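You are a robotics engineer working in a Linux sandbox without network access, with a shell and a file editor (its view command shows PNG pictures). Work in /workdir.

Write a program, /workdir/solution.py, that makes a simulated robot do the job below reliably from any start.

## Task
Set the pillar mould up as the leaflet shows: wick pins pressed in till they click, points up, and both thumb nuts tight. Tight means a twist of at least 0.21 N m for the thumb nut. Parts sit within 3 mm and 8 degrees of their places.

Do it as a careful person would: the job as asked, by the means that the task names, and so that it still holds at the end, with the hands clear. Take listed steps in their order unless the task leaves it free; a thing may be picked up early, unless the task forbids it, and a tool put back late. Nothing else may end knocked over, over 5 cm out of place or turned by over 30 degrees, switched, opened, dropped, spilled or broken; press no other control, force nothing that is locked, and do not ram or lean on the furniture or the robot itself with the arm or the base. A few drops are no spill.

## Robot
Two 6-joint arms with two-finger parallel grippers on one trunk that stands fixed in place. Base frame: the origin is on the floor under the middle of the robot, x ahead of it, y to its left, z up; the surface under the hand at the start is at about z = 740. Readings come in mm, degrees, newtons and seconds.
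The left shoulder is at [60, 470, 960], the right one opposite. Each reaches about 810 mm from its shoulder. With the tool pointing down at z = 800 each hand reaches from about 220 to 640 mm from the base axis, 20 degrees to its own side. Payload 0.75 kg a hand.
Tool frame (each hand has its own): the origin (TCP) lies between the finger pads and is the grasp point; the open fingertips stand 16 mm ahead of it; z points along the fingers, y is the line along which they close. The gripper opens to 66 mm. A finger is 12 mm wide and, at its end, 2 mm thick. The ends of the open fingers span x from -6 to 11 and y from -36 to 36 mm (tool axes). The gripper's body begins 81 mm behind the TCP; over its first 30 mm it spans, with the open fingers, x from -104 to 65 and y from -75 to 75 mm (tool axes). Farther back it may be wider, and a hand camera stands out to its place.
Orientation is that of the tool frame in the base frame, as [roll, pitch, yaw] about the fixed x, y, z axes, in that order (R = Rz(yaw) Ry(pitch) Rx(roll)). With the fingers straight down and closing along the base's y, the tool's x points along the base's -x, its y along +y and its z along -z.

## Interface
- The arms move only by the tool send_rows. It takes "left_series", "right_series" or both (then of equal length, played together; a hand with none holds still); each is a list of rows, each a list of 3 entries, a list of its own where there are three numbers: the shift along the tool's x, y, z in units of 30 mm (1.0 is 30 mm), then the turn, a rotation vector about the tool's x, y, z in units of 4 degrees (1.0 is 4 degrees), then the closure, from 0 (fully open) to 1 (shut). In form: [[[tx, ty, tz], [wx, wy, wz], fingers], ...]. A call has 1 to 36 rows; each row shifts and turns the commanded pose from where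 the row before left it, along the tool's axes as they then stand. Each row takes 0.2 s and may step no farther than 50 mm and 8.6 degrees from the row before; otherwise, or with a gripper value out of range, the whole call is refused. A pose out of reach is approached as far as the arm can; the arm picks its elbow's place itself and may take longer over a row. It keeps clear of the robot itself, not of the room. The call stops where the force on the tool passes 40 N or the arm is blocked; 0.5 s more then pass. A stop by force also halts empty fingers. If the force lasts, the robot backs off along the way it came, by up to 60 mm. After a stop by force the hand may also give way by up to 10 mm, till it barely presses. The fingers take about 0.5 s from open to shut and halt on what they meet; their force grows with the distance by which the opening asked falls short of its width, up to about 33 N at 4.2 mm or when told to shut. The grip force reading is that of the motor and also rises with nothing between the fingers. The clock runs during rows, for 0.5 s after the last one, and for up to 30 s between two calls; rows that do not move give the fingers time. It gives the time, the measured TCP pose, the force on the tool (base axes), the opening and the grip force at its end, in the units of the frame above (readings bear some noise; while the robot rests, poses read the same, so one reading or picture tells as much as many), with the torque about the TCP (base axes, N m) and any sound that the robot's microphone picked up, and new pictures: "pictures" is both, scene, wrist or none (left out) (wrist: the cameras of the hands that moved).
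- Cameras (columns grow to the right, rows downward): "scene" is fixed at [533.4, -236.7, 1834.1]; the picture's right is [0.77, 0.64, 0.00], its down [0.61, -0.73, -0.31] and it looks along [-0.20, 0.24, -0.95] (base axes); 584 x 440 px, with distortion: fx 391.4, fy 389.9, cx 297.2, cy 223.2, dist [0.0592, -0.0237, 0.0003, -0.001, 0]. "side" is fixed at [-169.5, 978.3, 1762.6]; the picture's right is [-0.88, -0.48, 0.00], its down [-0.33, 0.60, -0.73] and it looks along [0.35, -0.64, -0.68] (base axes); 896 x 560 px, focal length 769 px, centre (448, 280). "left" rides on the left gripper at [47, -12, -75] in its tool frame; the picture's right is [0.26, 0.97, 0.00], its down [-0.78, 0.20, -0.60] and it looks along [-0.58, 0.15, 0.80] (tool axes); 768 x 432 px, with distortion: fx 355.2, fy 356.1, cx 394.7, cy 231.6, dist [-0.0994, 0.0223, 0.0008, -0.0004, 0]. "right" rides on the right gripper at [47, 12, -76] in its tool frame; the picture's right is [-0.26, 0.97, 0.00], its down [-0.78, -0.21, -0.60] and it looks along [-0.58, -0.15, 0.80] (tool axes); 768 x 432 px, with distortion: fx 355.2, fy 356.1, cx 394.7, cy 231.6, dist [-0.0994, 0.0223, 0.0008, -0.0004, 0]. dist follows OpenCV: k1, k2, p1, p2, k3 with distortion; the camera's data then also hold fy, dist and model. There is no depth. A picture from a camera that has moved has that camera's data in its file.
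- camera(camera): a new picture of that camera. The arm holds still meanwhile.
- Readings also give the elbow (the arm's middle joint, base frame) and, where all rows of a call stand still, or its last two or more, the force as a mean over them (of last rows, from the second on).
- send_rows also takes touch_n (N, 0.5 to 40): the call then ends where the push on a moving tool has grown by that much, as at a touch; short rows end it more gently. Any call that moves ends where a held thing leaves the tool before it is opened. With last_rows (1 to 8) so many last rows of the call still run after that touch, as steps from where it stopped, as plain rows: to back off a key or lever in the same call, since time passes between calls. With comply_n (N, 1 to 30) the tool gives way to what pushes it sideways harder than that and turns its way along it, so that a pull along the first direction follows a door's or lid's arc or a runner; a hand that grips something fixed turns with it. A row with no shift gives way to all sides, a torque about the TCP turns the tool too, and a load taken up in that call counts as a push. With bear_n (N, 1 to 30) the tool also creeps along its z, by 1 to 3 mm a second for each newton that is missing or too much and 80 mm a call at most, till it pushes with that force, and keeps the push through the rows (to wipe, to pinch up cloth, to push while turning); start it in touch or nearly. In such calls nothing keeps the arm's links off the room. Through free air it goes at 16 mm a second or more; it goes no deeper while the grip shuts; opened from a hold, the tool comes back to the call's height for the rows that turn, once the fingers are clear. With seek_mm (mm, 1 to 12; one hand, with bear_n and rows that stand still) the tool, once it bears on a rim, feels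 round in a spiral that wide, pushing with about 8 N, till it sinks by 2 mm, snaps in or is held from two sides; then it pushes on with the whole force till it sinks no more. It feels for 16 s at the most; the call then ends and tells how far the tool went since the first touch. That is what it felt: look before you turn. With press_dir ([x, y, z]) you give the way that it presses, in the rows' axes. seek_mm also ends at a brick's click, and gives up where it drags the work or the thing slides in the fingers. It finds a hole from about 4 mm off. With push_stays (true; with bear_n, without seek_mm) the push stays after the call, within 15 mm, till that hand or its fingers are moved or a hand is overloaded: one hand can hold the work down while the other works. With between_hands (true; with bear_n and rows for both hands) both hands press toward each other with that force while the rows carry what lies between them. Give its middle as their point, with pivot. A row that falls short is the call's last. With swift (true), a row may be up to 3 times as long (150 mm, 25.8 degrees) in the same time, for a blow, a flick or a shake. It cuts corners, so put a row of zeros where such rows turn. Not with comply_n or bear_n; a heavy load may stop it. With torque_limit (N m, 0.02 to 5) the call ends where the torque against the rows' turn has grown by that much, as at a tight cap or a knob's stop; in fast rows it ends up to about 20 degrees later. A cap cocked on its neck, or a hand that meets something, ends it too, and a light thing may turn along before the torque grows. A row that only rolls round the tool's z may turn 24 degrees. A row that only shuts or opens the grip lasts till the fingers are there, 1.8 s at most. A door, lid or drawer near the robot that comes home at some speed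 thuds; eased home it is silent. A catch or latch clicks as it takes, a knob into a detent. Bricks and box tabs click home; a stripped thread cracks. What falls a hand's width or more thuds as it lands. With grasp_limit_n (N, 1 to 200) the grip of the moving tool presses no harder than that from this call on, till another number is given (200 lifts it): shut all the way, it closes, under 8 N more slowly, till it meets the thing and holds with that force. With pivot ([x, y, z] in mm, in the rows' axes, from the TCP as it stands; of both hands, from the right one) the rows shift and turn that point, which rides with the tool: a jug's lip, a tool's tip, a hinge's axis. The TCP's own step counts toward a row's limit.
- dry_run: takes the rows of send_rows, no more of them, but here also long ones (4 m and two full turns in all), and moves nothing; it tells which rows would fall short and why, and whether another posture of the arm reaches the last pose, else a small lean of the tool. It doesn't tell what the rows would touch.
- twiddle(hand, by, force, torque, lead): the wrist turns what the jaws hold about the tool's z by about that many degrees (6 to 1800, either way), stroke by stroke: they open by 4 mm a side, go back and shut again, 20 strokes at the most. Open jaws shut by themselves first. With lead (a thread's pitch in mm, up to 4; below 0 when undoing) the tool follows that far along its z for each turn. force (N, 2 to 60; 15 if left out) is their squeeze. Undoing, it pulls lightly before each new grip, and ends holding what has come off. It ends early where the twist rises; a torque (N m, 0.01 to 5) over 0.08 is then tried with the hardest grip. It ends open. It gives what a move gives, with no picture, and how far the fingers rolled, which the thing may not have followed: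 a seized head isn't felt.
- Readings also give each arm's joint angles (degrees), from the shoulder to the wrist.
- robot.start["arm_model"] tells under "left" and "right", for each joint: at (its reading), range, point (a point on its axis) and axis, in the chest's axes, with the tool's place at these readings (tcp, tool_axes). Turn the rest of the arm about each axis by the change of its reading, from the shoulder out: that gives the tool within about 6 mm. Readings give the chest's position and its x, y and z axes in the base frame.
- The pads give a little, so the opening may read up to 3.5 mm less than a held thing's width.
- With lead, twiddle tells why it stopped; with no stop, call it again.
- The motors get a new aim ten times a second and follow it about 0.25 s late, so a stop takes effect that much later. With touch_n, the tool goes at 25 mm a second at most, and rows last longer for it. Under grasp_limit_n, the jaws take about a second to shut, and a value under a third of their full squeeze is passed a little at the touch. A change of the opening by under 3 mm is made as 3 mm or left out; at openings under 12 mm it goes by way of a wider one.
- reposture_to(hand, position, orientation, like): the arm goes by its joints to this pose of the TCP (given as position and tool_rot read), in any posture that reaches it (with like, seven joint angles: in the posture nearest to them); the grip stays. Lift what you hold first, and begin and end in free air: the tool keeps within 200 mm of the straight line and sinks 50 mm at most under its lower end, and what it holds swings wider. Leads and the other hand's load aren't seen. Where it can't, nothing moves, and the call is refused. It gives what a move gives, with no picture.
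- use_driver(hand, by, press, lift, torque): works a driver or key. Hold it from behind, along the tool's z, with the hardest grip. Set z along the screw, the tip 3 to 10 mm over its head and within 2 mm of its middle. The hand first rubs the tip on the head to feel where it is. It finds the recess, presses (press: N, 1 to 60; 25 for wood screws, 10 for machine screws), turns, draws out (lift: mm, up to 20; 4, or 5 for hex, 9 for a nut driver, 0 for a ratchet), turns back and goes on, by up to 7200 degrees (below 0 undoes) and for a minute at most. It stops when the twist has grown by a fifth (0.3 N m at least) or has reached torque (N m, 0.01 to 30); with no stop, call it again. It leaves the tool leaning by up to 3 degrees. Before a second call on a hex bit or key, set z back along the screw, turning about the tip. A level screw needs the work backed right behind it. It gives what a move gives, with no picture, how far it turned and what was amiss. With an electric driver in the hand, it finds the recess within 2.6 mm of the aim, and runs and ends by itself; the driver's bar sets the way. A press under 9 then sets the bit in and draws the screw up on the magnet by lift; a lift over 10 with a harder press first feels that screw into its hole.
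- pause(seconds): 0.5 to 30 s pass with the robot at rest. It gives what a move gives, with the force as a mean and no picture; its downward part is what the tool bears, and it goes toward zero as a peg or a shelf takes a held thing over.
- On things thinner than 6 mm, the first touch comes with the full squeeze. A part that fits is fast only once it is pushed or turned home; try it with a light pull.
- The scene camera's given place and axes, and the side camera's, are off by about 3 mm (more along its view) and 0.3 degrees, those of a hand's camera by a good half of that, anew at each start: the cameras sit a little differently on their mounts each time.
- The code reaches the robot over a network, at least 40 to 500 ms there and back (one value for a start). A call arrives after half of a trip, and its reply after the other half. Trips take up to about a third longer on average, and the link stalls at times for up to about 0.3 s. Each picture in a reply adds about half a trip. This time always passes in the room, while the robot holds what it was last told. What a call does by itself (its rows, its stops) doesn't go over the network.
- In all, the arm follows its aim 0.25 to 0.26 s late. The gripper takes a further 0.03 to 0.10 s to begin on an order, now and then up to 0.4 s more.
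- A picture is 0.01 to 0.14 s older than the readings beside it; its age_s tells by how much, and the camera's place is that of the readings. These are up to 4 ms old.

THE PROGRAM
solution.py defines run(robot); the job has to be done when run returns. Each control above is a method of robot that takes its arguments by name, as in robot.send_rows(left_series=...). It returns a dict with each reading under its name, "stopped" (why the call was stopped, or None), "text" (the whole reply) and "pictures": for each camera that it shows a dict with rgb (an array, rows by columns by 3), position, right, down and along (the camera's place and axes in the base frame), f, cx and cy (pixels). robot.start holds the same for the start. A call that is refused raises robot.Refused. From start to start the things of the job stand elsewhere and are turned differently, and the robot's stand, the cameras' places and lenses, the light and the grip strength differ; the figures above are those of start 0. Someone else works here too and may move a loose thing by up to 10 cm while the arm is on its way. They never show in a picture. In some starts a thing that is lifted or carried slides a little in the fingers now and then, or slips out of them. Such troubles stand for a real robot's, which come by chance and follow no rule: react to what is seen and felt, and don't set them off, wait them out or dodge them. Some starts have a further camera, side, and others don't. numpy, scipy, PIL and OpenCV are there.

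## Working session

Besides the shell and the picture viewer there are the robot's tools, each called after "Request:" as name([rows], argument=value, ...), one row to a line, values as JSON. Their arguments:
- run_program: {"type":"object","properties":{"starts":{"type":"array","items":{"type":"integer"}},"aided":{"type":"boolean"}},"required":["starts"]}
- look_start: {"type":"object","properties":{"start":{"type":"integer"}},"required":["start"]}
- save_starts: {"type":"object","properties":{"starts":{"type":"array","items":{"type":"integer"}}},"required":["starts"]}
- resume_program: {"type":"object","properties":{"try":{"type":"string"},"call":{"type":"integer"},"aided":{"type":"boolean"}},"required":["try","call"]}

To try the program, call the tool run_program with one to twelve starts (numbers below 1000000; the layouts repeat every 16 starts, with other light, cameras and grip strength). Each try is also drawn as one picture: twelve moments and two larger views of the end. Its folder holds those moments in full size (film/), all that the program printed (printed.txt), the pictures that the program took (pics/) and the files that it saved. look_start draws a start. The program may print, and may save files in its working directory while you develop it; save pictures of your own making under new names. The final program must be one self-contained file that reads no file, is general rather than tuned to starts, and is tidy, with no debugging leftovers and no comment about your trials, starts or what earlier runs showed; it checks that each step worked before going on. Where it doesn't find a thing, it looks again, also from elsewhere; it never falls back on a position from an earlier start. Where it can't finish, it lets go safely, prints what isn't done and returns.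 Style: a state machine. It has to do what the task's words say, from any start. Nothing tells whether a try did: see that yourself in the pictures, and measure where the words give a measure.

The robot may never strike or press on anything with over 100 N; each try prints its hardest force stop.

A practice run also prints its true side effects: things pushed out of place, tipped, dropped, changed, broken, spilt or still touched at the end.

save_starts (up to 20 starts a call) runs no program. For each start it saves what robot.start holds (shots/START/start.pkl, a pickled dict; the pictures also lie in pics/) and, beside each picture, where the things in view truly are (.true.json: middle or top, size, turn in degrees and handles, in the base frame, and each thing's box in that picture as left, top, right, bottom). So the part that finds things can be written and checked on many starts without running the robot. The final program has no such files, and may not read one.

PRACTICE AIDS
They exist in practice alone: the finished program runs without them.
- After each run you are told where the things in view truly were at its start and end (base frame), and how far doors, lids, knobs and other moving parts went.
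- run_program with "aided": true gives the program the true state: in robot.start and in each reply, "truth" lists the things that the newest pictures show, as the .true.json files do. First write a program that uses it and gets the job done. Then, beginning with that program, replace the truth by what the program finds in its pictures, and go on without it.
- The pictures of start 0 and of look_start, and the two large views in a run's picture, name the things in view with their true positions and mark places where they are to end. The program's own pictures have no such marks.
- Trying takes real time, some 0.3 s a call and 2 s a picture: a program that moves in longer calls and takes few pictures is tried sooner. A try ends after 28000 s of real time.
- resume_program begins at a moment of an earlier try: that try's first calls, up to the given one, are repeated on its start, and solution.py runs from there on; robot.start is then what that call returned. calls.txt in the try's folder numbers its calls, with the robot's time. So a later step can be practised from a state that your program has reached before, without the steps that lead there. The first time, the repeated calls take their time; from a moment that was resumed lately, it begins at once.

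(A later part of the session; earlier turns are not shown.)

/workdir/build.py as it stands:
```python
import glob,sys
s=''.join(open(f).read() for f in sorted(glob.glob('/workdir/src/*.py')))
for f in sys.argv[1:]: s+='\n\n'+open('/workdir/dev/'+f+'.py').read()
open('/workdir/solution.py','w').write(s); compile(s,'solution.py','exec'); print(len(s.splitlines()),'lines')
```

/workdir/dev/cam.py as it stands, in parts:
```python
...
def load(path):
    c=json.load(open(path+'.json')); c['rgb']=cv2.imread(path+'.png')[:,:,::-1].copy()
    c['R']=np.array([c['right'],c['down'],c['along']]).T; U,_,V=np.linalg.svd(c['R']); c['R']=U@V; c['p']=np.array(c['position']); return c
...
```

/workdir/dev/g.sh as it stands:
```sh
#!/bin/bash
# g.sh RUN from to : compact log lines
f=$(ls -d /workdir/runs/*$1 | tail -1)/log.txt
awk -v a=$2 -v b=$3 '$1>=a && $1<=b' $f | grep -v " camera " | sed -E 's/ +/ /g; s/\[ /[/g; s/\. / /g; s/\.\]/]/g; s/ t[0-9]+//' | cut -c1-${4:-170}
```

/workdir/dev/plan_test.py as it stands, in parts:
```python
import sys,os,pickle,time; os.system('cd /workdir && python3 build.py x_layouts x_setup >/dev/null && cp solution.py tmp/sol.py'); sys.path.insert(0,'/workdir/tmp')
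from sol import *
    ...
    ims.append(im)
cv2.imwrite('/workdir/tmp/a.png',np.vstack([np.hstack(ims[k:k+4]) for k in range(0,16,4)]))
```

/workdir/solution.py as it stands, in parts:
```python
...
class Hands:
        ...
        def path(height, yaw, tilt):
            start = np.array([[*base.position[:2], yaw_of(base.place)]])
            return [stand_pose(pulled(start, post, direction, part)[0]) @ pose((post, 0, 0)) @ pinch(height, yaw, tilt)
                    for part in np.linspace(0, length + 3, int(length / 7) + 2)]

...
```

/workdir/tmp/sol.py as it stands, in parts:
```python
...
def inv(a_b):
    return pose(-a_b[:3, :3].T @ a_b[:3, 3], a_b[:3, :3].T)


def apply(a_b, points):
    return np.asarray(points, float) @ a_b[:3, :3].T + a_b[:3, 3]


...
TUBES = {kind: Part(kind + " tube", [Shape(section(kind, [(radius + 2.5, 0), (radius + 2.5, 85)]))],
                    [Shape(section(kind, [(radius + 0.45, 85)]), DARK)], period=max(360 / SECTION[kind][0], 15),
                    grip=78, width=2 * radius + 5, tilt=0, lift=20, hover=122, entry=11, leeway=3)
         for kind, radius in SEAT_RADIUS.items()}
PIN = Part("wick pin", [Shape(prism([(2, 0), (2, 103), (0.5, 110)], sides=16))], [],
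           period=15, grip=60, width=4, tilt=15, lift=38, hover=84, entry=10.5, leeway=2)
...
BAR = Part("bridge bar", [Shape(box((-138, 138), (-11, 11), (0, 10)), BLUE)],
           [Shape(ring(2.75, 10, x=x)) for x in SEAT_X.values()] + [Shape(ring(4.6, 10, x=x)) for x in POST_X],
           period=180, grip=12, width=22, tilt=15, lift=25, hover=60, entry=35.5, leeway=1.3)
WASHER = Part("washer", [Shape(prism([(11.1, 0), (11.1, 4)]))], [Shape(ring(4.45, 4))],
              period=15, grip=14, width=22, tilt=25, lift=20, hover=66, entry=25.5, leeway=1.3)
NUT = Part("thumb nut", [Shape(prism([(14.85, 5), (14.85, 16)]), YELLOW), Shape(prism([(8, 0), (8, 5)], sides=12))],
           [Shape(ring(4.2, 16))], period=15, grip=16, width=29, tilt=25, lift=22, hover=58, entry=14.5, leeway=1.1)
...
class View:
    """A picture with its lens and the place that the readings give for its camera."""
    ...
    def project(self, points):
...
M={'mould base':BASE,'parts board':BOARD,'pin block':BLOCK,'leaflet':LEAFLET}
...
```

```bash
cd /workdir; for d in runs/021_*; do echo $d; grep -h "##" $d/log.txt | sed -E 's/ +/ /g; s/## //'; done
```

```text
runs/021_start0
25 choose PICK left wick pin tilt 0 -72.0
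47 enter wick pin True tilt 0 [ 0.44 -1.09 -10. ]
50 choose PICK left wick pin tilt 0 0.0
70 enter wick pin False tilt 1 [-2.58 -0.35 -1.52]
86 enter wick pin True tilt 1 [ 0.47 -1.12 -9.68]
89 choose PICK left wick pin tilt 0 72.0
110 enter wick pin True tilt 0 [ -0.73 0.61 -11.07]
113 choose PICK left square tube tilt 0 -72.0
132 enter square tube True tilt 0 [-0.2 0.53 -8.31]
135 choose PICK left round tube tilt 0 0.0
154 enter round tube True tilt 0 [ 0.12 0.11 -10.2 ]
157 choose PICK left hexagonal tube tilt 0 72.0
178 enter hexagonal tube True tilt 1 [ 0.16 -0.37 -10.19]
181 choose PULL [-122. -75. 75.]
195 pull True [388.13 63.05 740.07] 165.8 [([395.0, 76.0, 809.0], 157.0, 0)]
195 choose PULL [-122. -90. 105.]
214 pull True [389.82 28.2 739.6 ] 132.7 [([386.0, 19.0, 809.0], 135.0, 0)]
214 choose PULL [-122. -120. 60.]
229 pull True [371.04 14.53 740.96] 127.5 [([372.0, 8.0, 809.0], 127.0, 0)]
runs/021_start11
25 choose PULL [-122. 30. 195.]
45 pull True [446.43 154.46 738.78] -112.7 [([447.0, 151.0, 809.0], -113.0, 0)]
45 choose PICK left wick pin tilt 5 -72.0
71 enter wick pin False tilt 5 [ 0.26 0.37 -1.99]
88 enter wick pin True tilt 5 [ -0.06 -0.54 -10.24]
91 choose PICK left wick pin tilt 5 0.0
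118 enter wick pin True tilt 5 [ 0.37 -0.76 -9.47]
121 choose PICK left wick pin tilt 10 72.0
142 enter wick pin True tilt 10 [ 0.74 0.08 -9.99]
145 choose PICK left square tube tilt 0 -72.0
163 enter square tube True tilt 1 [ 0.25 0.74 -11.08]
166 choose PICK left round tube tilt 0 0.0
runs/021_start14
25 choose PULL [122. -15. 165.]
43 pull True [319.02 -9.24 739.32] 90.4 [([321.0, -12.0, 809.0], 91.0, 0)]
43 choose PULL [122. 0. 105.]
58 pull True [309.66 91.47 739.52] 87.9 [([312.0, 89.0, 809.0], 88.0, 0)]
58 choose PICK left wick pin tilt 0 -72.0
78 enter wick pin False tilt 0 [-1.21 -0.51 0.03]
86 enter wick pin False tilt 1 [-2.59 -0.91 -1.07]
94 enter wick pin False tilt 0 [-3.63 -0.76 2.51]
103 enter wick pin False tilt 1 [-2.19 -1.06 2.74]
110 enter wick pin False tilt 1 [-3.83 -0.74 2.04]
117 enter wick pin False tilt 1 [-3.82 -1.07 1.04]
129 enter wick pin False tilt 3 [-1.97 -1.02 1.31]
144 enter wick pin False tilt 3 [-1.42 -1.03 -1.21]
154 enter wick pin False tilt 4 [-6.31 -1.3 0.49]
runs/021_start2
25 choose PULL [-122. -15. 105.]
42 pull True [381.85 114.22 740.4 ] -86.5 [([384.0, 113.0, 809.0], -87.0, 0)]
42 choose PICK left wick pin tilt 0 -72.0
68 enter wick pin True tilt 1 [-0.24 -0.95 -9.66]
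71 choose PICK left wick pin tilt 0 0.0
89 enter wick pin False tilt 1 [ 0.82 0.8 -1.97]
98 enter wick pin False tilt 0 [ 1.17 0.25 -1.73]
115 enter wick pin True tilt 0 [ -2.52 -1.71 -11.58]
118 choose PICK left wick pin tilt 0 72.0
154 enter wick pin True tilt 1 [ -0.93 0.72 -14.79]
157 choose PICK left square tube tilt 0 -72.0
177 enter square tube True tilt 0 [-0.08 -0.04 -9.6 ]
180 choose PICK left round tube tilt 0 0.0
205 enter round tube True tilt 1 [-0.1 -0.35 -9.18]
208 choose PICK left hexagonal tube tilt 5 72.0
231 enter hexagonal tube True tilt 5 [ 0.07 -0.34 -10.12]
234 choose PULL [122. 0. 150.]
```

```bash
cd /workdir && cat > dev/lib.py <<'E'
import sys,os,pickle,time,glob; os.system('cd /workdir && cp solution.py tmp/keep.py; python3 build.py x_layouts x_setup >/dev/null && cp solution.py tmp/sol.py; cp tmp/keep.py solution.py; rm -f tmp/a.png'); sys.path.insert(0,'/workdir/tmp')
from sol import *
np.set_printoptions(suppress=True,linewidth=200,precision=2)
PARTS={p.name:p for p in [PIN,BAR,WASHER,NUT,*TUBES.values()]}
def load_hold(f):
    d=pickle.load(open(f,'rb')); v=View.__new__(View); v.rgb=cv2.imdecode(d['rgb'],1).astype(np.float32); v.size=np.array([768,432]); v.focal,v.middle,v.dist,v.blurred=d['focal'],d['middle'],d['dist'],{}; v.place=d['tool']@d['mount']; return d,v
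def montage(ims,cols):
    H,W=max(i.shape[0] for i in ims),max(i.shape[1] for i in ims); M=np.zeros(((len(ims)+cols-1)//cols*H,cols*W,3),np.uint8)
    for k,i in enumerate(ims): M[k//cols*H:k//cols*H+i.shape[0],k%cols*W:k%cols*W+i.shape[1]]=i
    cv2.imwrite('/workdir/tmp/a.png',M)
def crop(v,c,w,h,s,label='',pts=(),col=(0,255,0)):
    x,y=int(c[0]-w/2),int(c[1]-h/2); im=cv2.warpAffine(v.rgb[:,:,::-1].astype(np.uint8),np.array([[s,0,s*(0.5-x)-0.5],[0,s,s*(0.5-y)-0.5]],float),(int(w*s),int(h*s)),flags=cv2.INTER_CUBIC)
    for p in pts: cv2.circle(im,(int(s*(p[0]+0.5-x)),int(s*(p[1]+0.5-y))),1,col,-1)
    cv2.putText(im,label,(2,12),0,0.4,(0,255,255),1); return im
E
cat > dev/pin1.py <<'E'
from lib import *
ims=[]
for f in sorted(glob.glob('/workdir/runs/021*/hold_*.pkl')):
    d,v=load_hold(f)
    if d['name']!='wick pin' or (d['tool']@d['hold'])[2,3]<815: continue
    cp=inv(d['mount'])@d['hold']; c=v.project(apply(cp,[(0,0,8)]))[0]
    side=inv(d['hold'])[:3,1]
    ims.append(crop(v,c,40,80,4,f.split('start')[1][:2]+f[-8:-4],v.project(apply(cp,[side*5,-side*5]))))
montage(ims,9)
E
python3 dev/pin1.py; grep -h heard runs/021*/log.txt | sed 's/.*heard/heard/' | sort | uniq -c; dev/g.sh 021_start14 60 95 | grep "hold\|fit"
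```

```text
      9 heard: snap
61 fit pin block 0.92 228 d [-0.3 0.2 -1.9 0.1 0.4 -0.4]
61 fit wick pin 0.92 67 d [0.7 -0.2 -0.1 1.1 0.4 -0 ]
63 fit wick pin 0.97 89 d [1.1 0.2 -0.9 0.1 -0.6 0 ]
68 travel<travel<fit l [306.8 16.1 906.6] F [1 -3 6] T -0.06 w 2.6 32 
69 hold wick pin 0.97 96 slid [0.3 0 -0.4] [-0.1 0 -0 ]
69 fit base 1.00 175 d [-0.2 0.5 -0.4 0.2 0 0 ]
70 glide<fit<fit l [307.8 12.7 845.5] F [1 -3 5] T -0.02 w 2.6 33 
71 hold wick pin 0.97 96 slid [0.1 0 0 ] [-0 0 -0]
71 fit base 1.00 189 d [-0.3 0.1 -0.3 0 -0 0.1]
72 glide<enter<fit l [304.4 10.1 837.2] F [-1 1 5] T -0.01 w 2.6 33 
77 enter<fit<fit l [306.1 11.1 831 ] F [2 -4 5] T 0.02 w 2.6 32 
78 glide<enter<fit l [306.5 11.1 830.5] F [-4 5 5] T 0.01 w 2.6 33 
79 glide<fit<fit l [306.8 11.9 904.1] F [1 1 -8] T 0.02 w 2.6 32 
80 hold wick pin 0.95 93 slid [-0.5 0.1 -0.1] [-0.1 0 -0 ]
80 fit base 1.00 184 d [0.3 -0.4 -0.4 0.2 -0 -0.1]
81 glide<fit<fit l [304.7 13.6 848.9] F [1 -3 5] T 0.07 w 2.6 32 
82 hold wick pin 0.96 94 slid [0 -0 0] [-0 0 -0]
82 fit base 0.97 189 d [-0.2 0.4 -0.1 0 -0 0.1]
83 glide<enter<fit l [307.4 10.3 837.4] F [-7 14 2] T 0.04 w 2.6 33 
84 enter<fit<fit l [307.1 10.3 831 ] F [-1 0 5] T -0.04 w 2.6 32 
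85 glide<enter<fit l [307 10.3 829.9] F [8 -16 -1] T -0.02 w 2.6 33 
87 glide<fit<fit l [306.6 12.1 900.1] F [1 -0 -8] T 0.01 w 2.6 32 
88 hold wick pin 0.96 94 slid [-0.1 0 -0.1] [-0.1 0 -0 ]
88 fit base 0.98 182 d [0.2 -0.3 -0.6 0.2 -0 -0 ]
89 glide<fit<fit l [308.4 13 851.6] F [1 -3 5] T 0.02 w 2.6 32 
90 hold wick pin 0.93 90 slid [-0.1 0 0.1] [-0 0 -0]
90 fit base 1.00 195 d [-0.2 0.2 -0.1 0 -0 0 ]
91 glide<enter<fit l [307.2 12.1 838.3] F [2 -2 5] T -0.09 w 2.6 33 
93 enter<fit<fit l [306.5 13.8 833.2] F [-6 9 8] T 0.0 w 2.6 33 
94 glide<enter<fit l [306.9 11.9 832.7] F [4 -10 15] T -0.03 w 2.6 32 
95 glide<fit<fit l [306.7 14 899.5] F [1 -0 -7] T -0.02 w 2.6 33 
```

View /workdir/tmp/a.png

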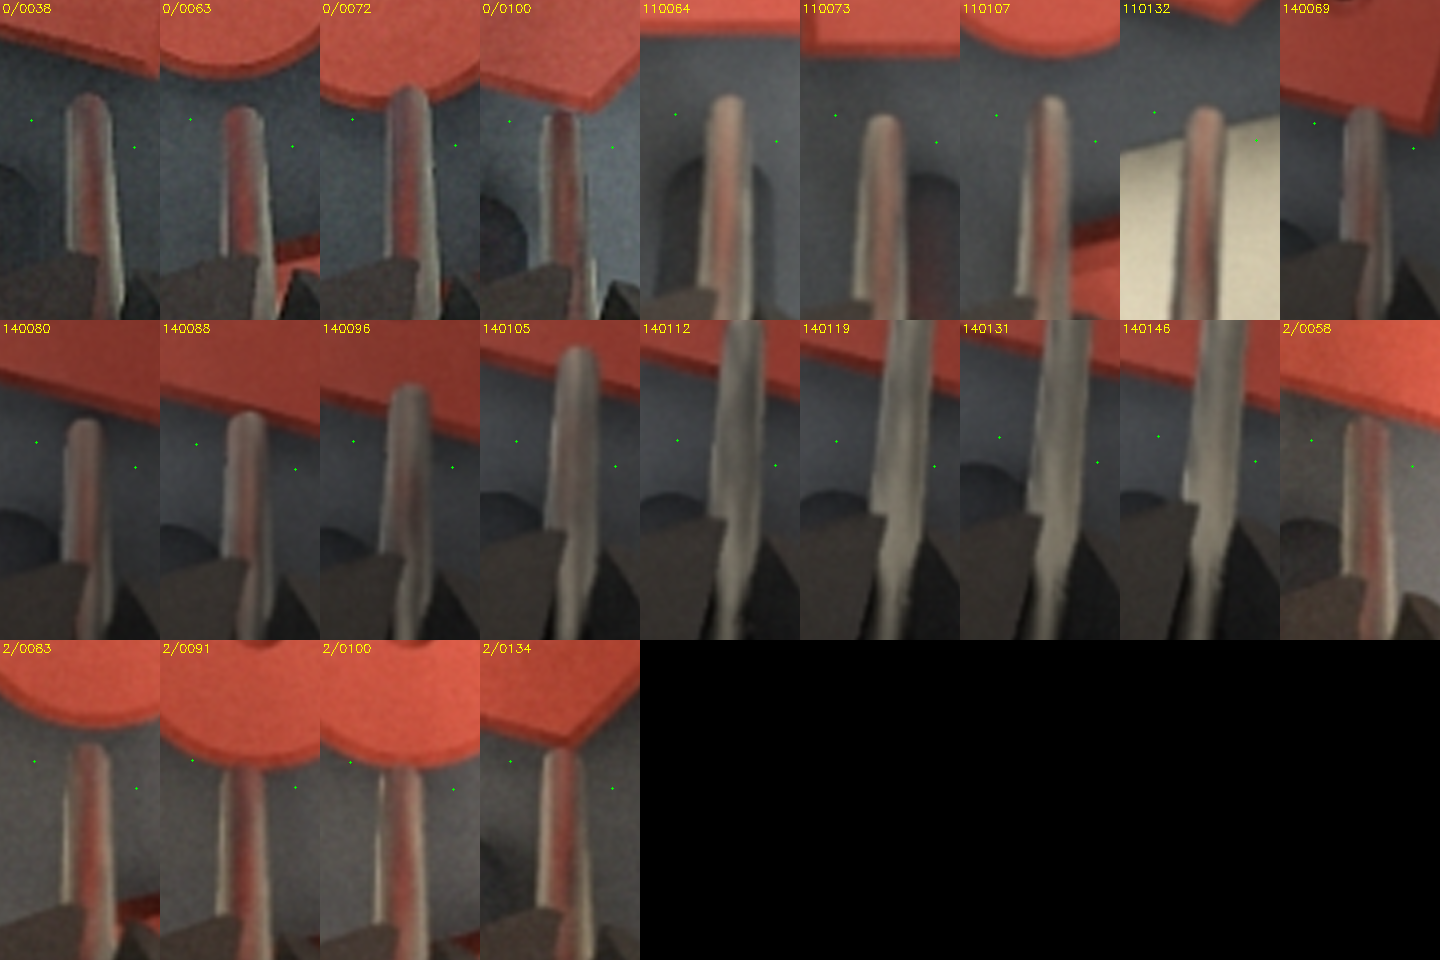

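```bash
cd /workdir && ls && wc -l src/*.py dev/*.py && cat src/00_head.py src/10_models.py
```

```text
build.py
dev
pics
runs
shots
solution.py
src
start0
tmp
   164 src/00_head.py
    94 src/10_models.py
   174 src/20_vision.py
   199 src/30_arm.py
   133 src/40_room.py
    30 src/50_calibrate.py
   168 src/55_plan.py
   307 src/60_skills.py
   126 src/80_job.py
    24 dev/ba0.py
    26 dev/cal.py
    11 dev/cam.py
    54 dev/d.py
    12 dev/err.py
    29 dev/err2.py
    36 dev/explore_lib.py
    11 dev/f.py
    21 dev/fing.py
    30 dev/fing2.py
    28 dev/fing3.py
    30 dev/geo2.py
    27 dev/geo_base.py
    26 dev/geo_base2.py
    33 dev/geo_parts.py
    17 dev/ja.py
    38 dev/kin.py
    14 dev/lib.py
    17 dev/mont.py
    16 dev/ortho.py
     9 dev/pin1.py
    18 dev/plan_test.py
     2 dev/sub.py
     9 dev/t.py
    11 dev/truth.py
     9 dev/x_aided.py
    20 dev/x_drag.py
     1 dev/x_layouts.py
    52 dev/x_log.py
    11 dev/x_park.py
    42 dev/x_parts.py
    21 dev/x_pins.py
    18 dev/x_servo.py
    12 dev/x_setup.py
    13 dev/x_truth.py
    25 dev/x_views.py
    12 dev/z.py
  2180 total
"""Sets up the pillar mould: wick pins, tubes, bridge bar, washers and thumb nuts.

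Lengths are in mm and angles in degrees. Poses are 4 x 4 matrices; a_b maps frame b into frame a.
"""
import enum
import itertools

import cv2
import numpy as np
from scipy.optimize import least_squares
from scipy.spatial import ConvexHull
from scipy.spatial.transform import Rotation


# ---------------------------------------------------------------- geometry

X_AXIS, Y_AXIS, Z_AXIS = np.eye(3)


def rot(vector):
    return Rotation.from_rotvec(np.asarray(vector, float), degrees=True).as_matrix()


def rotvec(matrix):
    return Rotation.from_matrix(matrix).as_rotvec(degrees=True)


def rot_y(angle):
    c, s = np.cos(np.radians(angle)), np.sin(np.radians(angle))
    return np.array([[c, 0, s], [0, 1, 0], [-s, 0, c]])


def rot_z(angle):
    c, s = np.cos(np.radians(angle)), np.sin(np.radians(angle))
    return np.array([[c, -s, 0], [s, c, 0], [0, 0, 1]])


def pose(position=(0, 0, 0), rotation=None):
    out = np.eye(4)
    out[:3, 3] = position
    if rotation is not None:
        out[:3, :3] = rotation
    return out


def inv(a_b):
    return pose(-a_b[:3, :3].T @ a_b[:3, 3], a_b[:3, :3].T)


def apply(a_b, points):
    return np.asarray(points, float) @ a_b[:3, :3].T + a_b[:3, 3]


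def unit(vector):
    vector = np.asarray(vector, float)
    return vector / (np.linalg.norm(vector, axis=-1, keepdims=True) + 1e-12)


def norm(vector):
    return float(np.linalg.norm(vector))


def wrap(angle, period=360.0):
    return (angle + period / 2) % period - period / 2


def bearing(vector):
    return float(np.degrees(np.arctan2(vector[1], vector[0])))


def heading(angle):
    return np.array([np.cos(np.radians(angle)), np.sin(np.radians(angle)), 0.0])


def yaw_of(a_b):
    return bearing(a_b[:3, 0])


def twist_of(a_b):
    return np.r_[a_b[:3, 3], rotvec(a_b[:3, :3])]


def from_twist(twist):
    return pose(twist[:3], rot(twist[3:]))


def raised(a_b, height):
    return pose((0, 0, height)) @ a_b


def at_height(a_b, height):
    return raised(a_b, height - a_b[2, 3])


def levelled(a_b):
    return pose(a_b[:3, 3], rot_z(yaw_of(a_b)))


def lean_of(a_b):
    return float(np.degrees(np.arccos(np.clip(a_b[2, 2], -1, 1))))


def ring(radius, z, sides=32, phase=0.0, x=0.0, y=0.0):
    angles = np.radians(phase + np.arange(sides) * 360.0 / sides)
    return np.c_[x + radius * np.cos(angles), y + radius * np.sin(angles), np.full(sides, float(z))]


def prism(levels, **how):
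    """Corners of a solid with the given (radius, height) levels."""
    return np.vstack([ring(radius, z, **how) for radius, z in levels])


def box(xs, ys, zs):
    return np.array(list(itertools.product(xs, ys, zs)), float)


class Shape:
    """A convex solid or a flat convex face.

    tint weighs the colours that are stronger inside it; its outline counts between the given heights.
    """

    def __init__(self, corners, tint=None, heights=(-np.inf, np.inf)):
        self.corners, self.heights = np.asarray(corners, float), heights
        self.tint = None if tint is None else np.asarray(tint, np.float32)
        self.centre = self.corners.mean(0)
        self.flat = np.ptp(self.corners[:, 2]) < 1e-6
        if self.flat:
            index = np.arange(len(self.corners))
            self.edges = np.c_[index, np.roll(index, -1)]
            return
        hull = ConvexHull(self.corners)
        planes = hull.equations
        creases = [(np.delete(hull.simplices[face], k), face, other)
                   for face, others in enumerate(hull.neighbors) for k, other in enumerate(others)
                   if face < other and planes[face, :3] @ planes[other, :3] < 1 - 1e-6]
        self.edges = np.array([crease[0] for crease in creases])
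        self.sides = np.array([(planes[face], planes[other]) for _, face, other in creases])
        self.planes = np.unique(planes.round(5), axis=0)

    def outline(self, eye, spacing):
        """Points of the outline as seen from eye, spacing radians apart, as (edges, fractions)."""
        edges = self.edges
        if not self.flat:
            front = self.sides @ np.r_[eye, 1] > 0
            edges = edges[front[:, 0] != front[:, 1]]
        spans = np.linalg.norm(unit(self.corners[edges[:, 0]] - eye) - unit(self.corners[edges[:, 1]] - eye), axis=1)
        ends = np.cumsum(spans)
        marks = np.arange(spacing / 2, ends[-1] if len(ends) else 0, spacing)
        index = np.searchsorted(ends, marks)
        return edges[index], 1 - (ends[index] - marks) / spans[index]

    def hides(self, eye, points, margin):
        """Which points are seen through this solid, when it is grown by margin."""
        start = self.planes[:, :3] @ eye + self.planes[:, 3] - margin
        slope = (points - eye) @ self.planes[:, :3].T
        crossing = -start / np.where(np.abs(slope) < 1e-9, 1e-9, slope)
        enter = np.where(slope < 0, crossing, 0).max(1)
        leave = np.where(slope >= 0, crossing, 1).min(1)
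        return np.maximum(enter, 0) < np.minimum(leave, 1)

    def distance(self, points):
        """How far points are outside (a lower bound), or below zero inside."""
        return (points @ self.planes[:, :3].T + self.planes[:, 3]).max(-1)


# ---------------------------------------------------------------- the things and the gripper

TABLE = 740.0
DARK, LIGHT = (-0.33, -0.33, -0.33), (0.33, 0.33, 0.33)
RED, BLUE, WOOD, YELLOW = (0.7, -0.35, -0.35), (-0.6, 0.0, 0.4), (0.8, 0.0, -1.0), (0.25, 0.25, -1.0)


def fingers(opening):
    """The two finger ends and their mounts, in the tool frame."""
    end = np.vstack([box((-1.8, 8.1), (0, 1.9), [15.7]), box((-19.9, 17.8), (5, 26.2), [-35.3])])
    mount = np.vstack([box((-20, 18), (5, 27), [-35]), box((-26, 27), (6, 33), [-47]), box((-30, 33), (6.5, 33), [-62])])
    return [Shape((corners + (0, opening / 2, 0)) * (1, side, 1), DARK) for corners in (end, mount) for side in (-1, 1)]


PLATE_TOP, SEAT_TOP, SHOULDER, POST_TOP = 18.0, 30.0, 103.5, 139.0
SEAT_X = {"square": -72.0, "round": 0.0, "hexagonal": 72.0}
POST_X = (-122.0, 122.0)
SECTION = {"square": (4, 45.0), "round": (48, 0.0), "hexagonal": (6, 30.0)}
SEAT_RADIUS = {"square": 18.9, "round": 21.9, "hexagonal": 20.9}


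def section(kind, levels, x=0.0):
    """A prism with a tube's cross-section; the levels give the distance from its axis to its walls."""
    sides, phase = SECTION[kind]
    return prism([(radius / np.cos(np.pi / sides), z) for radius, z in levels], sides=sides, phase=phase, x=x)


PLATE = Shape(box((-145, 145), (-44.9, 44.9), (0, 16.8)), DARK, (16.7, 20))
SEATS = {kind: Shape(section(kind, [(radius, 18.6), (radius, 27.2), (radius - 3, 30.4)], SEAT_X[kind]), RED)
         for kind, radius in SEAT_RADIUS.items()}
BORES = {kind: Shape(ring(2.2, 27.4, 24, x=x), (-0.7, 0, 0)) for kind, x in SEAT_X.items()}
PILLARS = [Shape(prism([(8.9, PLATE_TOP), (8.9, SHOULDER)], x=x), None, (50, 200)) for x in POST_X]
STUDS = [Shape(prism([(4, SHOULDER), (4, 137.8), (3, POST_TOP)], x=x), None, (118, 200)) for x in POST_X]


GRIPPER = [Shape(box((-104, 65), (-75, 75), (-200, -81))), Shape(box((-35, 70), (-68, 68), (-81, -60)))]


class Model:
    """A kind of thing: the solids that it fills and the outlines that it is known by.

    It looks the same after a turn by period.
    """

    def __init__(self, name, solids, marks, period=360.0):
        self.name, self.solids, self.marks, self.period = name, solids, marks, period
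        points = np.vstack([np.linspace(a, b, int(norm(b - a) / 6) + 2)
                            for solid in solids for a, b in solid.corners[solid.edges]])
        self.cloud = points[np.unique((points / 3).round(), axis=0, return_index=True)[1]]
        self.radius = np.linalg.norm(points, axis=1).max()
        self.height = points[:, 2].max()


class Part(Model):
    """A kind of part that goes onto the base.

    It is held at the height grip, across width, by a tool that leans by up to tilt, and comes free of its holder
    at lift. It is brought down from hover above its site, and at entry it meets its guide, which forgives leeway.
    """

    def __init__(self, name, solids, faces, period, grip, width, tilt, lift, hover, entry, leeway):
        super().__init__(name, solids, solids[:1] + faces, period)
        self.grip, self.width, self.tilt, self.lift = grip, width, tilt, lift
        self.hover, self.entry, self.leeway = hover, entry, leeway


BASE = Model("base", [PLATE, *SEATS.values(), *PILLARS, *STUDS], [*SEATS.values(), *BORES.values(), PLATE, *PILLARS, *STUDS])
TUBES = {kind: Part(kind + " tube", [Shape(section(kind, [(radius + 2.5, 0), (radius + 2.5, 85)]))],
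                    [Shape(section(kind, [(radius + 0.45, 85)]), DARK)], period=max(360 / SECTION[kind][0], 15),
                    grip=78, width=2 * radius + 5, tilt=0, lift=20, hover=122, entry=11, leeway=3)
         for kind, radius in SEAT_RADIUS.items()}
PIN = Part("wick pin", [Shape(prism([(2, 0), (2, 103), (0.5, 110)], sides=16))], [],
           period=15, grip=60, width=4, tilt=15, lift=38, hover=84, entry=10.5, leeway=2)
PIN_ENDS = [Shape(PIN.solids[0].corners, None, heights) for heights in ((-1, 40), (76, 111))]
BAR = Part("bridge bar", [Shape(box((-138, 138), (-11, 11), (0, 10)), BLUE)],
           [Shape(ring(2.75, 10, x=x)) for x in SEAT_X.values()] + [Shape(ring(4.6, 10, x=x)) for x in POST_X],
           period=180, grip=12, width=22, tilt=25, lift=25, hover=60, entry=35.5, leeway=1.3)
WASHER = Part("washer", [Shape(prism([(11.1, 0), (11.1, 4)]))], [Shape(ring(4.45, 4))],
              period=15, grip=14, width=22, tilt=40, lift=20, hover=66, entry=25.5, leeway=1.3)
NUT = Part("thumb nut", [Shape(prism([(14.85, 5), (14.85, 16)]), YELLOW), Shape(prism([(8, 0), (8, 5)], sides=12))],
           [Shape(ring(4.2, 16))], period=15, grip=16, width=29, tilt=40, lift=22, hover=58, entry=14.5, leeway=1.1)
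NUT_START, NUT_HOME = 124.5, 117.5
PIN_X = (-50.0, 0.0, 50.0)
BRICK = Shape(box((-79.8, 79.8), (-24.7, 24.7), (0, 34)), WOOD)
BLOCK = Model("pin block", [BRICK], [BRICK] + [Shape(ring(4, 34, x=x), DARK) for x in PIN_X], 180)
PLANK = Shape(box((-110, 110), (-75, 75), (0, 12)), WOOD)
PEG_X = {WASHER: (-81.0, -27.0), NUT: (27.0, 81.0)}
BOARD = Model("parts board", [PLANK] + [Shape(box((x - 8, x + 8), (15, 72), (12, 26))) for x in (-95, 95)]
              + [Shape(prism([(6, 12), (6, 22)], sides=8, x=x, y=-40)) for xs in PEG_X.values() for x in xs], [PLANK])
LEAFLET = Model("leaflet", [Shape(np.vstack([box((-210, 210), (-97, 97), [0]), box((-210, 210), (70, 97), [265])]))], [])
STOCK = {BLOCK: [(PIN, (x, 0, 8)) for x in PIN_X],
         BOARD: [(BAR, (0, 45, 26))] + [(part, (x, -40, 22)) for part, xs in PEG_X.items() for x in xs]}
```

```bash
cd /workdir && cat src/20_vision.py
```

```text
# ---------------------------------------------------------------- pictures and outline fitting

class View:
    """A picture with its lens and the place that the readings give for its camera."""

    def __init__(self, picture):
        self.rgb = np.asarray(picture["rgb"], np.float32)
        self.size = np.array(self.rgb.shape[1::-1])
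        self.focal = np.array([picture["f"], picture.get("fy", picture["f"])], float)
        self.middle = np.array([picture["cx"], picture["cy"]], float) - 0.5
        self.dist = np.array(picture.get("dist", np.zeros(5)), float)
        left, _, right = np.linalg.svd(np.array([picture["right"], picture["down"], picture["along"]], float).T)
        self.place = pose(picture["position"], left @ right)
        self.blurred = {}

    def project(self, points):
        x, y = np.moveaxis(points[..., :2] / np.maximum(points[..., 2:], 1e-3), -1, 0)
        k1, k2, p1, p2, k3 = self.dist
        r2 = np.minimum(x * x + y * y, 2.5)
        gain = 1 + r2 * (k1 + r2 * (k2 + r2 * k3))
        x, y = np.clip(x, -5, 5), np.clip(y, -5, 5)
        return np.stack([x * gain + 2 * p1 * x * y + p2 * (r2 + 2 * x * x),
                         y * gain + p1 * (r2 + 2 * y * y) + 2 * p2 * x * y], -1) * self.focal + self.middle

    def rays(self, pixels):
        matrix = np.array([[self.focal[0], 0, self.middle[0]], [0, self.focal[1], self.middle[1]], [0, 0, 1]])
        flat = cv2.undistortPointsIter(np.asarray(pixels, float).reshape(-1, 1, 2), matrix, self.dist, None, None,
                                       (cv2.TERM_CRITERIA_COUNT, 20, 0)).reshape(-1, 2)
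        return np.c_[flat, np.ones(len(flat))]

    def shows(self, pixels, border=3):
        return np.all((pixels > border) & (pixels < self.size - 1 - border), -1)

    def colours(self, pixels, blur=0.0):
        if blur not in self.blurred:
            self.blurred[blur] = cv2.GaussianBlur(self.rgb, (0, 0), blur) if blur else self.rgb
        count = pixels.size // 2
        grid = np.resize(pixels.astype(np.float32), (count // 256 + 1, 256, 2))
        values = cv2.remap(self.blurred[blur], grid, None, cv2.INTER_LINEAR, borderMode=cv2.BORDER_REPLICATE)
        return values.reshape(-1, 3)[:count].reshape(pixels.shape[:-1] + (3,))


class Outline:
    """The visible outline of some shapes: points in the thing's frame, their pixels and outward normals.

    covers lists (cam_frame, shape) for every solid that may stand in front, with no pose for the thing's own.
    """

    def __init__(self, view, cam_thing, shapes, covers, spacing=4.0, margin=1.2):
        eye = inv(cam_thing)[:3, 3]
        parts = []
        for number, shape in enumerate(shapes):
            edges, share = shape.outline(eye, spacing / view.focal[0])
            first, second = shape.corners[edges[:, 0]], shape.corners[edges[:, 1]]
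            near, far = np.linalg.norm(first - eye, axis=1), np.linalg.norm(second - eye, axis=1)
            share = share * near / (share * near + (1 - share) * far)
            tint = np.zeros(3) if shape.tint is None else shape.tint
            part = np.c_[first + (second - first) * share[:, None], unit(second - first),
                         np.tile(np.r_[shape.centre, tint, number], (len(share), 1)), edges, share]
            parts.append(part[(part[:, 2] > shape.heights[0]) & (part[:, 2] < shape.heights[1])])
        table = np.vstack(parts)
        seen = apply(cam_thing, table[:, :3])
        keep = (seen[:, 2] > 15) & view.shows(view.project(seen))
        for cam_cover, cover in covers:
            own = [k for k, shape in enumerate(shapes) if cam_cover is None and cover.distance(shape.centre) < 0.01]
            ask = np.flatnonzero(keep & ~np.isin(table[:, 12], own))
            cover_cam = inv(cam_thing if cam_cover is None else cam_cover)
            keep[ask] = ~cover.hides(cover_cam[:3, 3], apply(cover_cam, seen[ask]), margin)
        self.table = table = table[keep]
        self.points, self.tints, self.owner = table[:, :3], table[:, 9:12].astype(np.float32), table[:, 12].astype(int)
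        self.pixels = view.project(apply(cam_thing, self.points))
        along = unit(view.project(apply(cam_thing, self.points + 0.05 * table[:, 3:6])) - self.pixels)
        inward = view.project(apply(cam_thing, self.points + 0.01 * (table[:, 6:9] - self.points))) - self.pixels
        normals = np.c_[along[:, 1], -along[:, 0]]
        self.normals = normals * -np.sign((normals * inward).sum(1, keepdims=True))

    def contrast(self, change):
        """How well colour changes (inside minus outside, one row for each point) suit the shapes."""
        plain = ~self.tints.any(1)[:, None]
        return np.where(plain, np.sqrt((change * change).sum(-1) / 3), np.einsum("nkc,nc->nk", change, self.tints))

    def edges(self, view, reach):
        """Offset along each normal to the best edge, and that edge's strength (0 where there is none)."""
        step, gap = (0.5, 4) if reach <= 6 else (1.0, 3)
        offsets = np.arange(-reach - gap * step / 2, reach + gap * step / 2 + 0.01, step)
        along = self.normals[:, ::-1] * (1, -1)
        grid = self.pixels[:, None] + offsets[None, :, None] * self.normals[:, None]
        profile = sum(view.colours(grid + k * along[:, None], 0.6) for k in (-1.2, 0, 1.2)) / 3
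        strength = self.contrast(profile[:, :-gap] - profile[:, gap:])
        offsets = (offsets[:-gap] + offsets[gap:])[1:-1] / 2
        before, here, after = strength[:, :-2], strength[:, 1:-1], strength[:, 2:]
        peaks = np.where((here > before) & (here >= after) & (here > 0), here, 0)
        best = (np.sqrt(peaks) * np.exp(-0.5 * (offsets / reach) ** 2)).argmax(1)
        rows = np.arange(len(best))
        before, here, after = before[rows, best], here[rows, best], after[rows, best]
        shift = np.clip(0.5 * (after - before) / np.maximum(2 * here - before - after, 1e-6), -0.5, 0.5)
        return offsets[best] + step * shift, peaks[rows, best]


class Fit:
    """A fitted pose, with the share and number of outline points that lie on an edge of the picture."""

    def __init__(self, cam_thing, hits=(), owner=(), spread=None):
        self.pose = cam_thing
        self.hits, self.owner = np.asarray(hits, bool), np.asarray(owner, int)
        self.count = int(self.hits.sum())
        self.share = self.count / max(len(self.hits), 1)
        self.spread = np.eye(6) * 1e4 if spread is None else spread

    def good(self, share=0.6, count=25):
        return self.share >= share and self.count >= count

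    def only(self, numbers):
        mine = np.isin(self.owner, numbers)
        return Fit(self.pose, self.hits[mine], self.owner[mine], self.spread)


def sweep(view, cam_thing, shapes, covers, radius, turns=(0,), pixels=3.0, frame=np.eye(4)):
    """Best pose on a grid of shifts in the x-y plane of a frame on the thing, and of turns about its z."""
    best, plane = (-np.inf, cam_thing), (cam_thing @ frame)[:3, :3]
    for turn in turns:
        start = cam_thing @ frame @ pose(rotation=rot_z(turn)) @ inv(frame)
        outline = Outline(view, start, shapes, covers, 4.0)
        if len(outline.points) > 160:
            outline = Outline(view, start, shapes, covers, len(outline.points) / 35)
        if len(outline.points) < 8:
            continue
        seen = apply(start, outline.points)
        step = pixels * np.median(seen[:, 2]) / view.focal[0]
        line = np.arange(-np.ceil(radius / step), np.ceil(radius / step) + 1) * step
        shifts = box(line, line, [0])
        shifts = shifts[np.linalg.norm(shifts, axis=1) <= radius + step / 2]
        grid = view.project((seen[:, None] + (shifts @ plane.T)[None]).astype(np.float32))
        across = 0.9 * pixels * outline.normals[:, None]
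        blur = round(0.45 * pixels, 1)
        strength = outline.contrast(view.colours(grid - across, blur) - view.colours(grid + across, blur))
        score = (strength / (np.abs(strength) + 20) * view.shows(grid, 0)).sum(0) / (len(seen) + 8)
        score *= 1 - 0.15 * (np.linalg.norm(shifts, axis=1) / radius) ** 2
        if score.max() > best[0]:
            best = (score.max(), pose(plane @ shifts[score.argmax()]) @ start)
    return best[1]


def fit_outline(view, start, shapes, covers, prior, slack, reaches=(12, 7, 4, 2.5), frame=np.eye(4), faint=5.0):
    """Fits the shapes' outline to the picture's edges, from start.

    slack tells how far the pose may differ from prior, along and about the axes of a frame on the thing.
    """
    carry = np.kron(np.eye(2), frame[:3, :3].T)
    carry[:3, 3:] = frame[:3, :3].T @ np.radians(np.cross(np.eye(3), frame[:3, 3])).T
    carry /= np.asarray(slack, float)[:, None]
    cam_thing, stiffness = start, carry.T @ carry
    for reach in reaches:
        outline = Outline(view, cam_thing, shapes, covers, 3.0 if reach < 5 else 5.0)
        if len(outline.points) < 6:
            return Fit(cam_thing)
        offsets, strength = outline.edges(view, reach)
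        goal = (outline.pixels * outline.normals).sum(1) + offsets
        trust = np.clip(strength / (3 * faint), 0, 1) ** 2 * (strength > faint)
        for scale in (reach / 2, reach / 3, reach / 4, reach / 5):
            seen = apply(cam_thing, outline.points)
            here = (view.project(seen) * outline.normals).sum(1)
            slopes = np.stack([(view.project(seen + 0.01 * axis) * outline.normals).sum(1) - here
                               for axis in cam_thing[:3, :3].T], 1) / 0.01
            slopes = np.c_[slopes, np.radians(np.cross(outline.points, slopes))]
            miss = goal - here
            weight = trust / (1 + (miss / (1.5 * scale)) ** 2) ** 2 / (2 * scale) ** 2
            normal = slopes.T @ (slopes * weight[:, None]) + stiffness
            change = np.linalg.solve(normal, slopes.T @ (weight * miss) + stiffness @ twist_of(inv(cam_thing) @ prior))
            cam_thing = cam_thing @ from_twist(change)
    hits = (np.abs(miss - slopes @ change) < 1.2) & (strength > faint)
    return Fit(cam_thing, hits, outline.owner, np.linalg.inv(normal))
```

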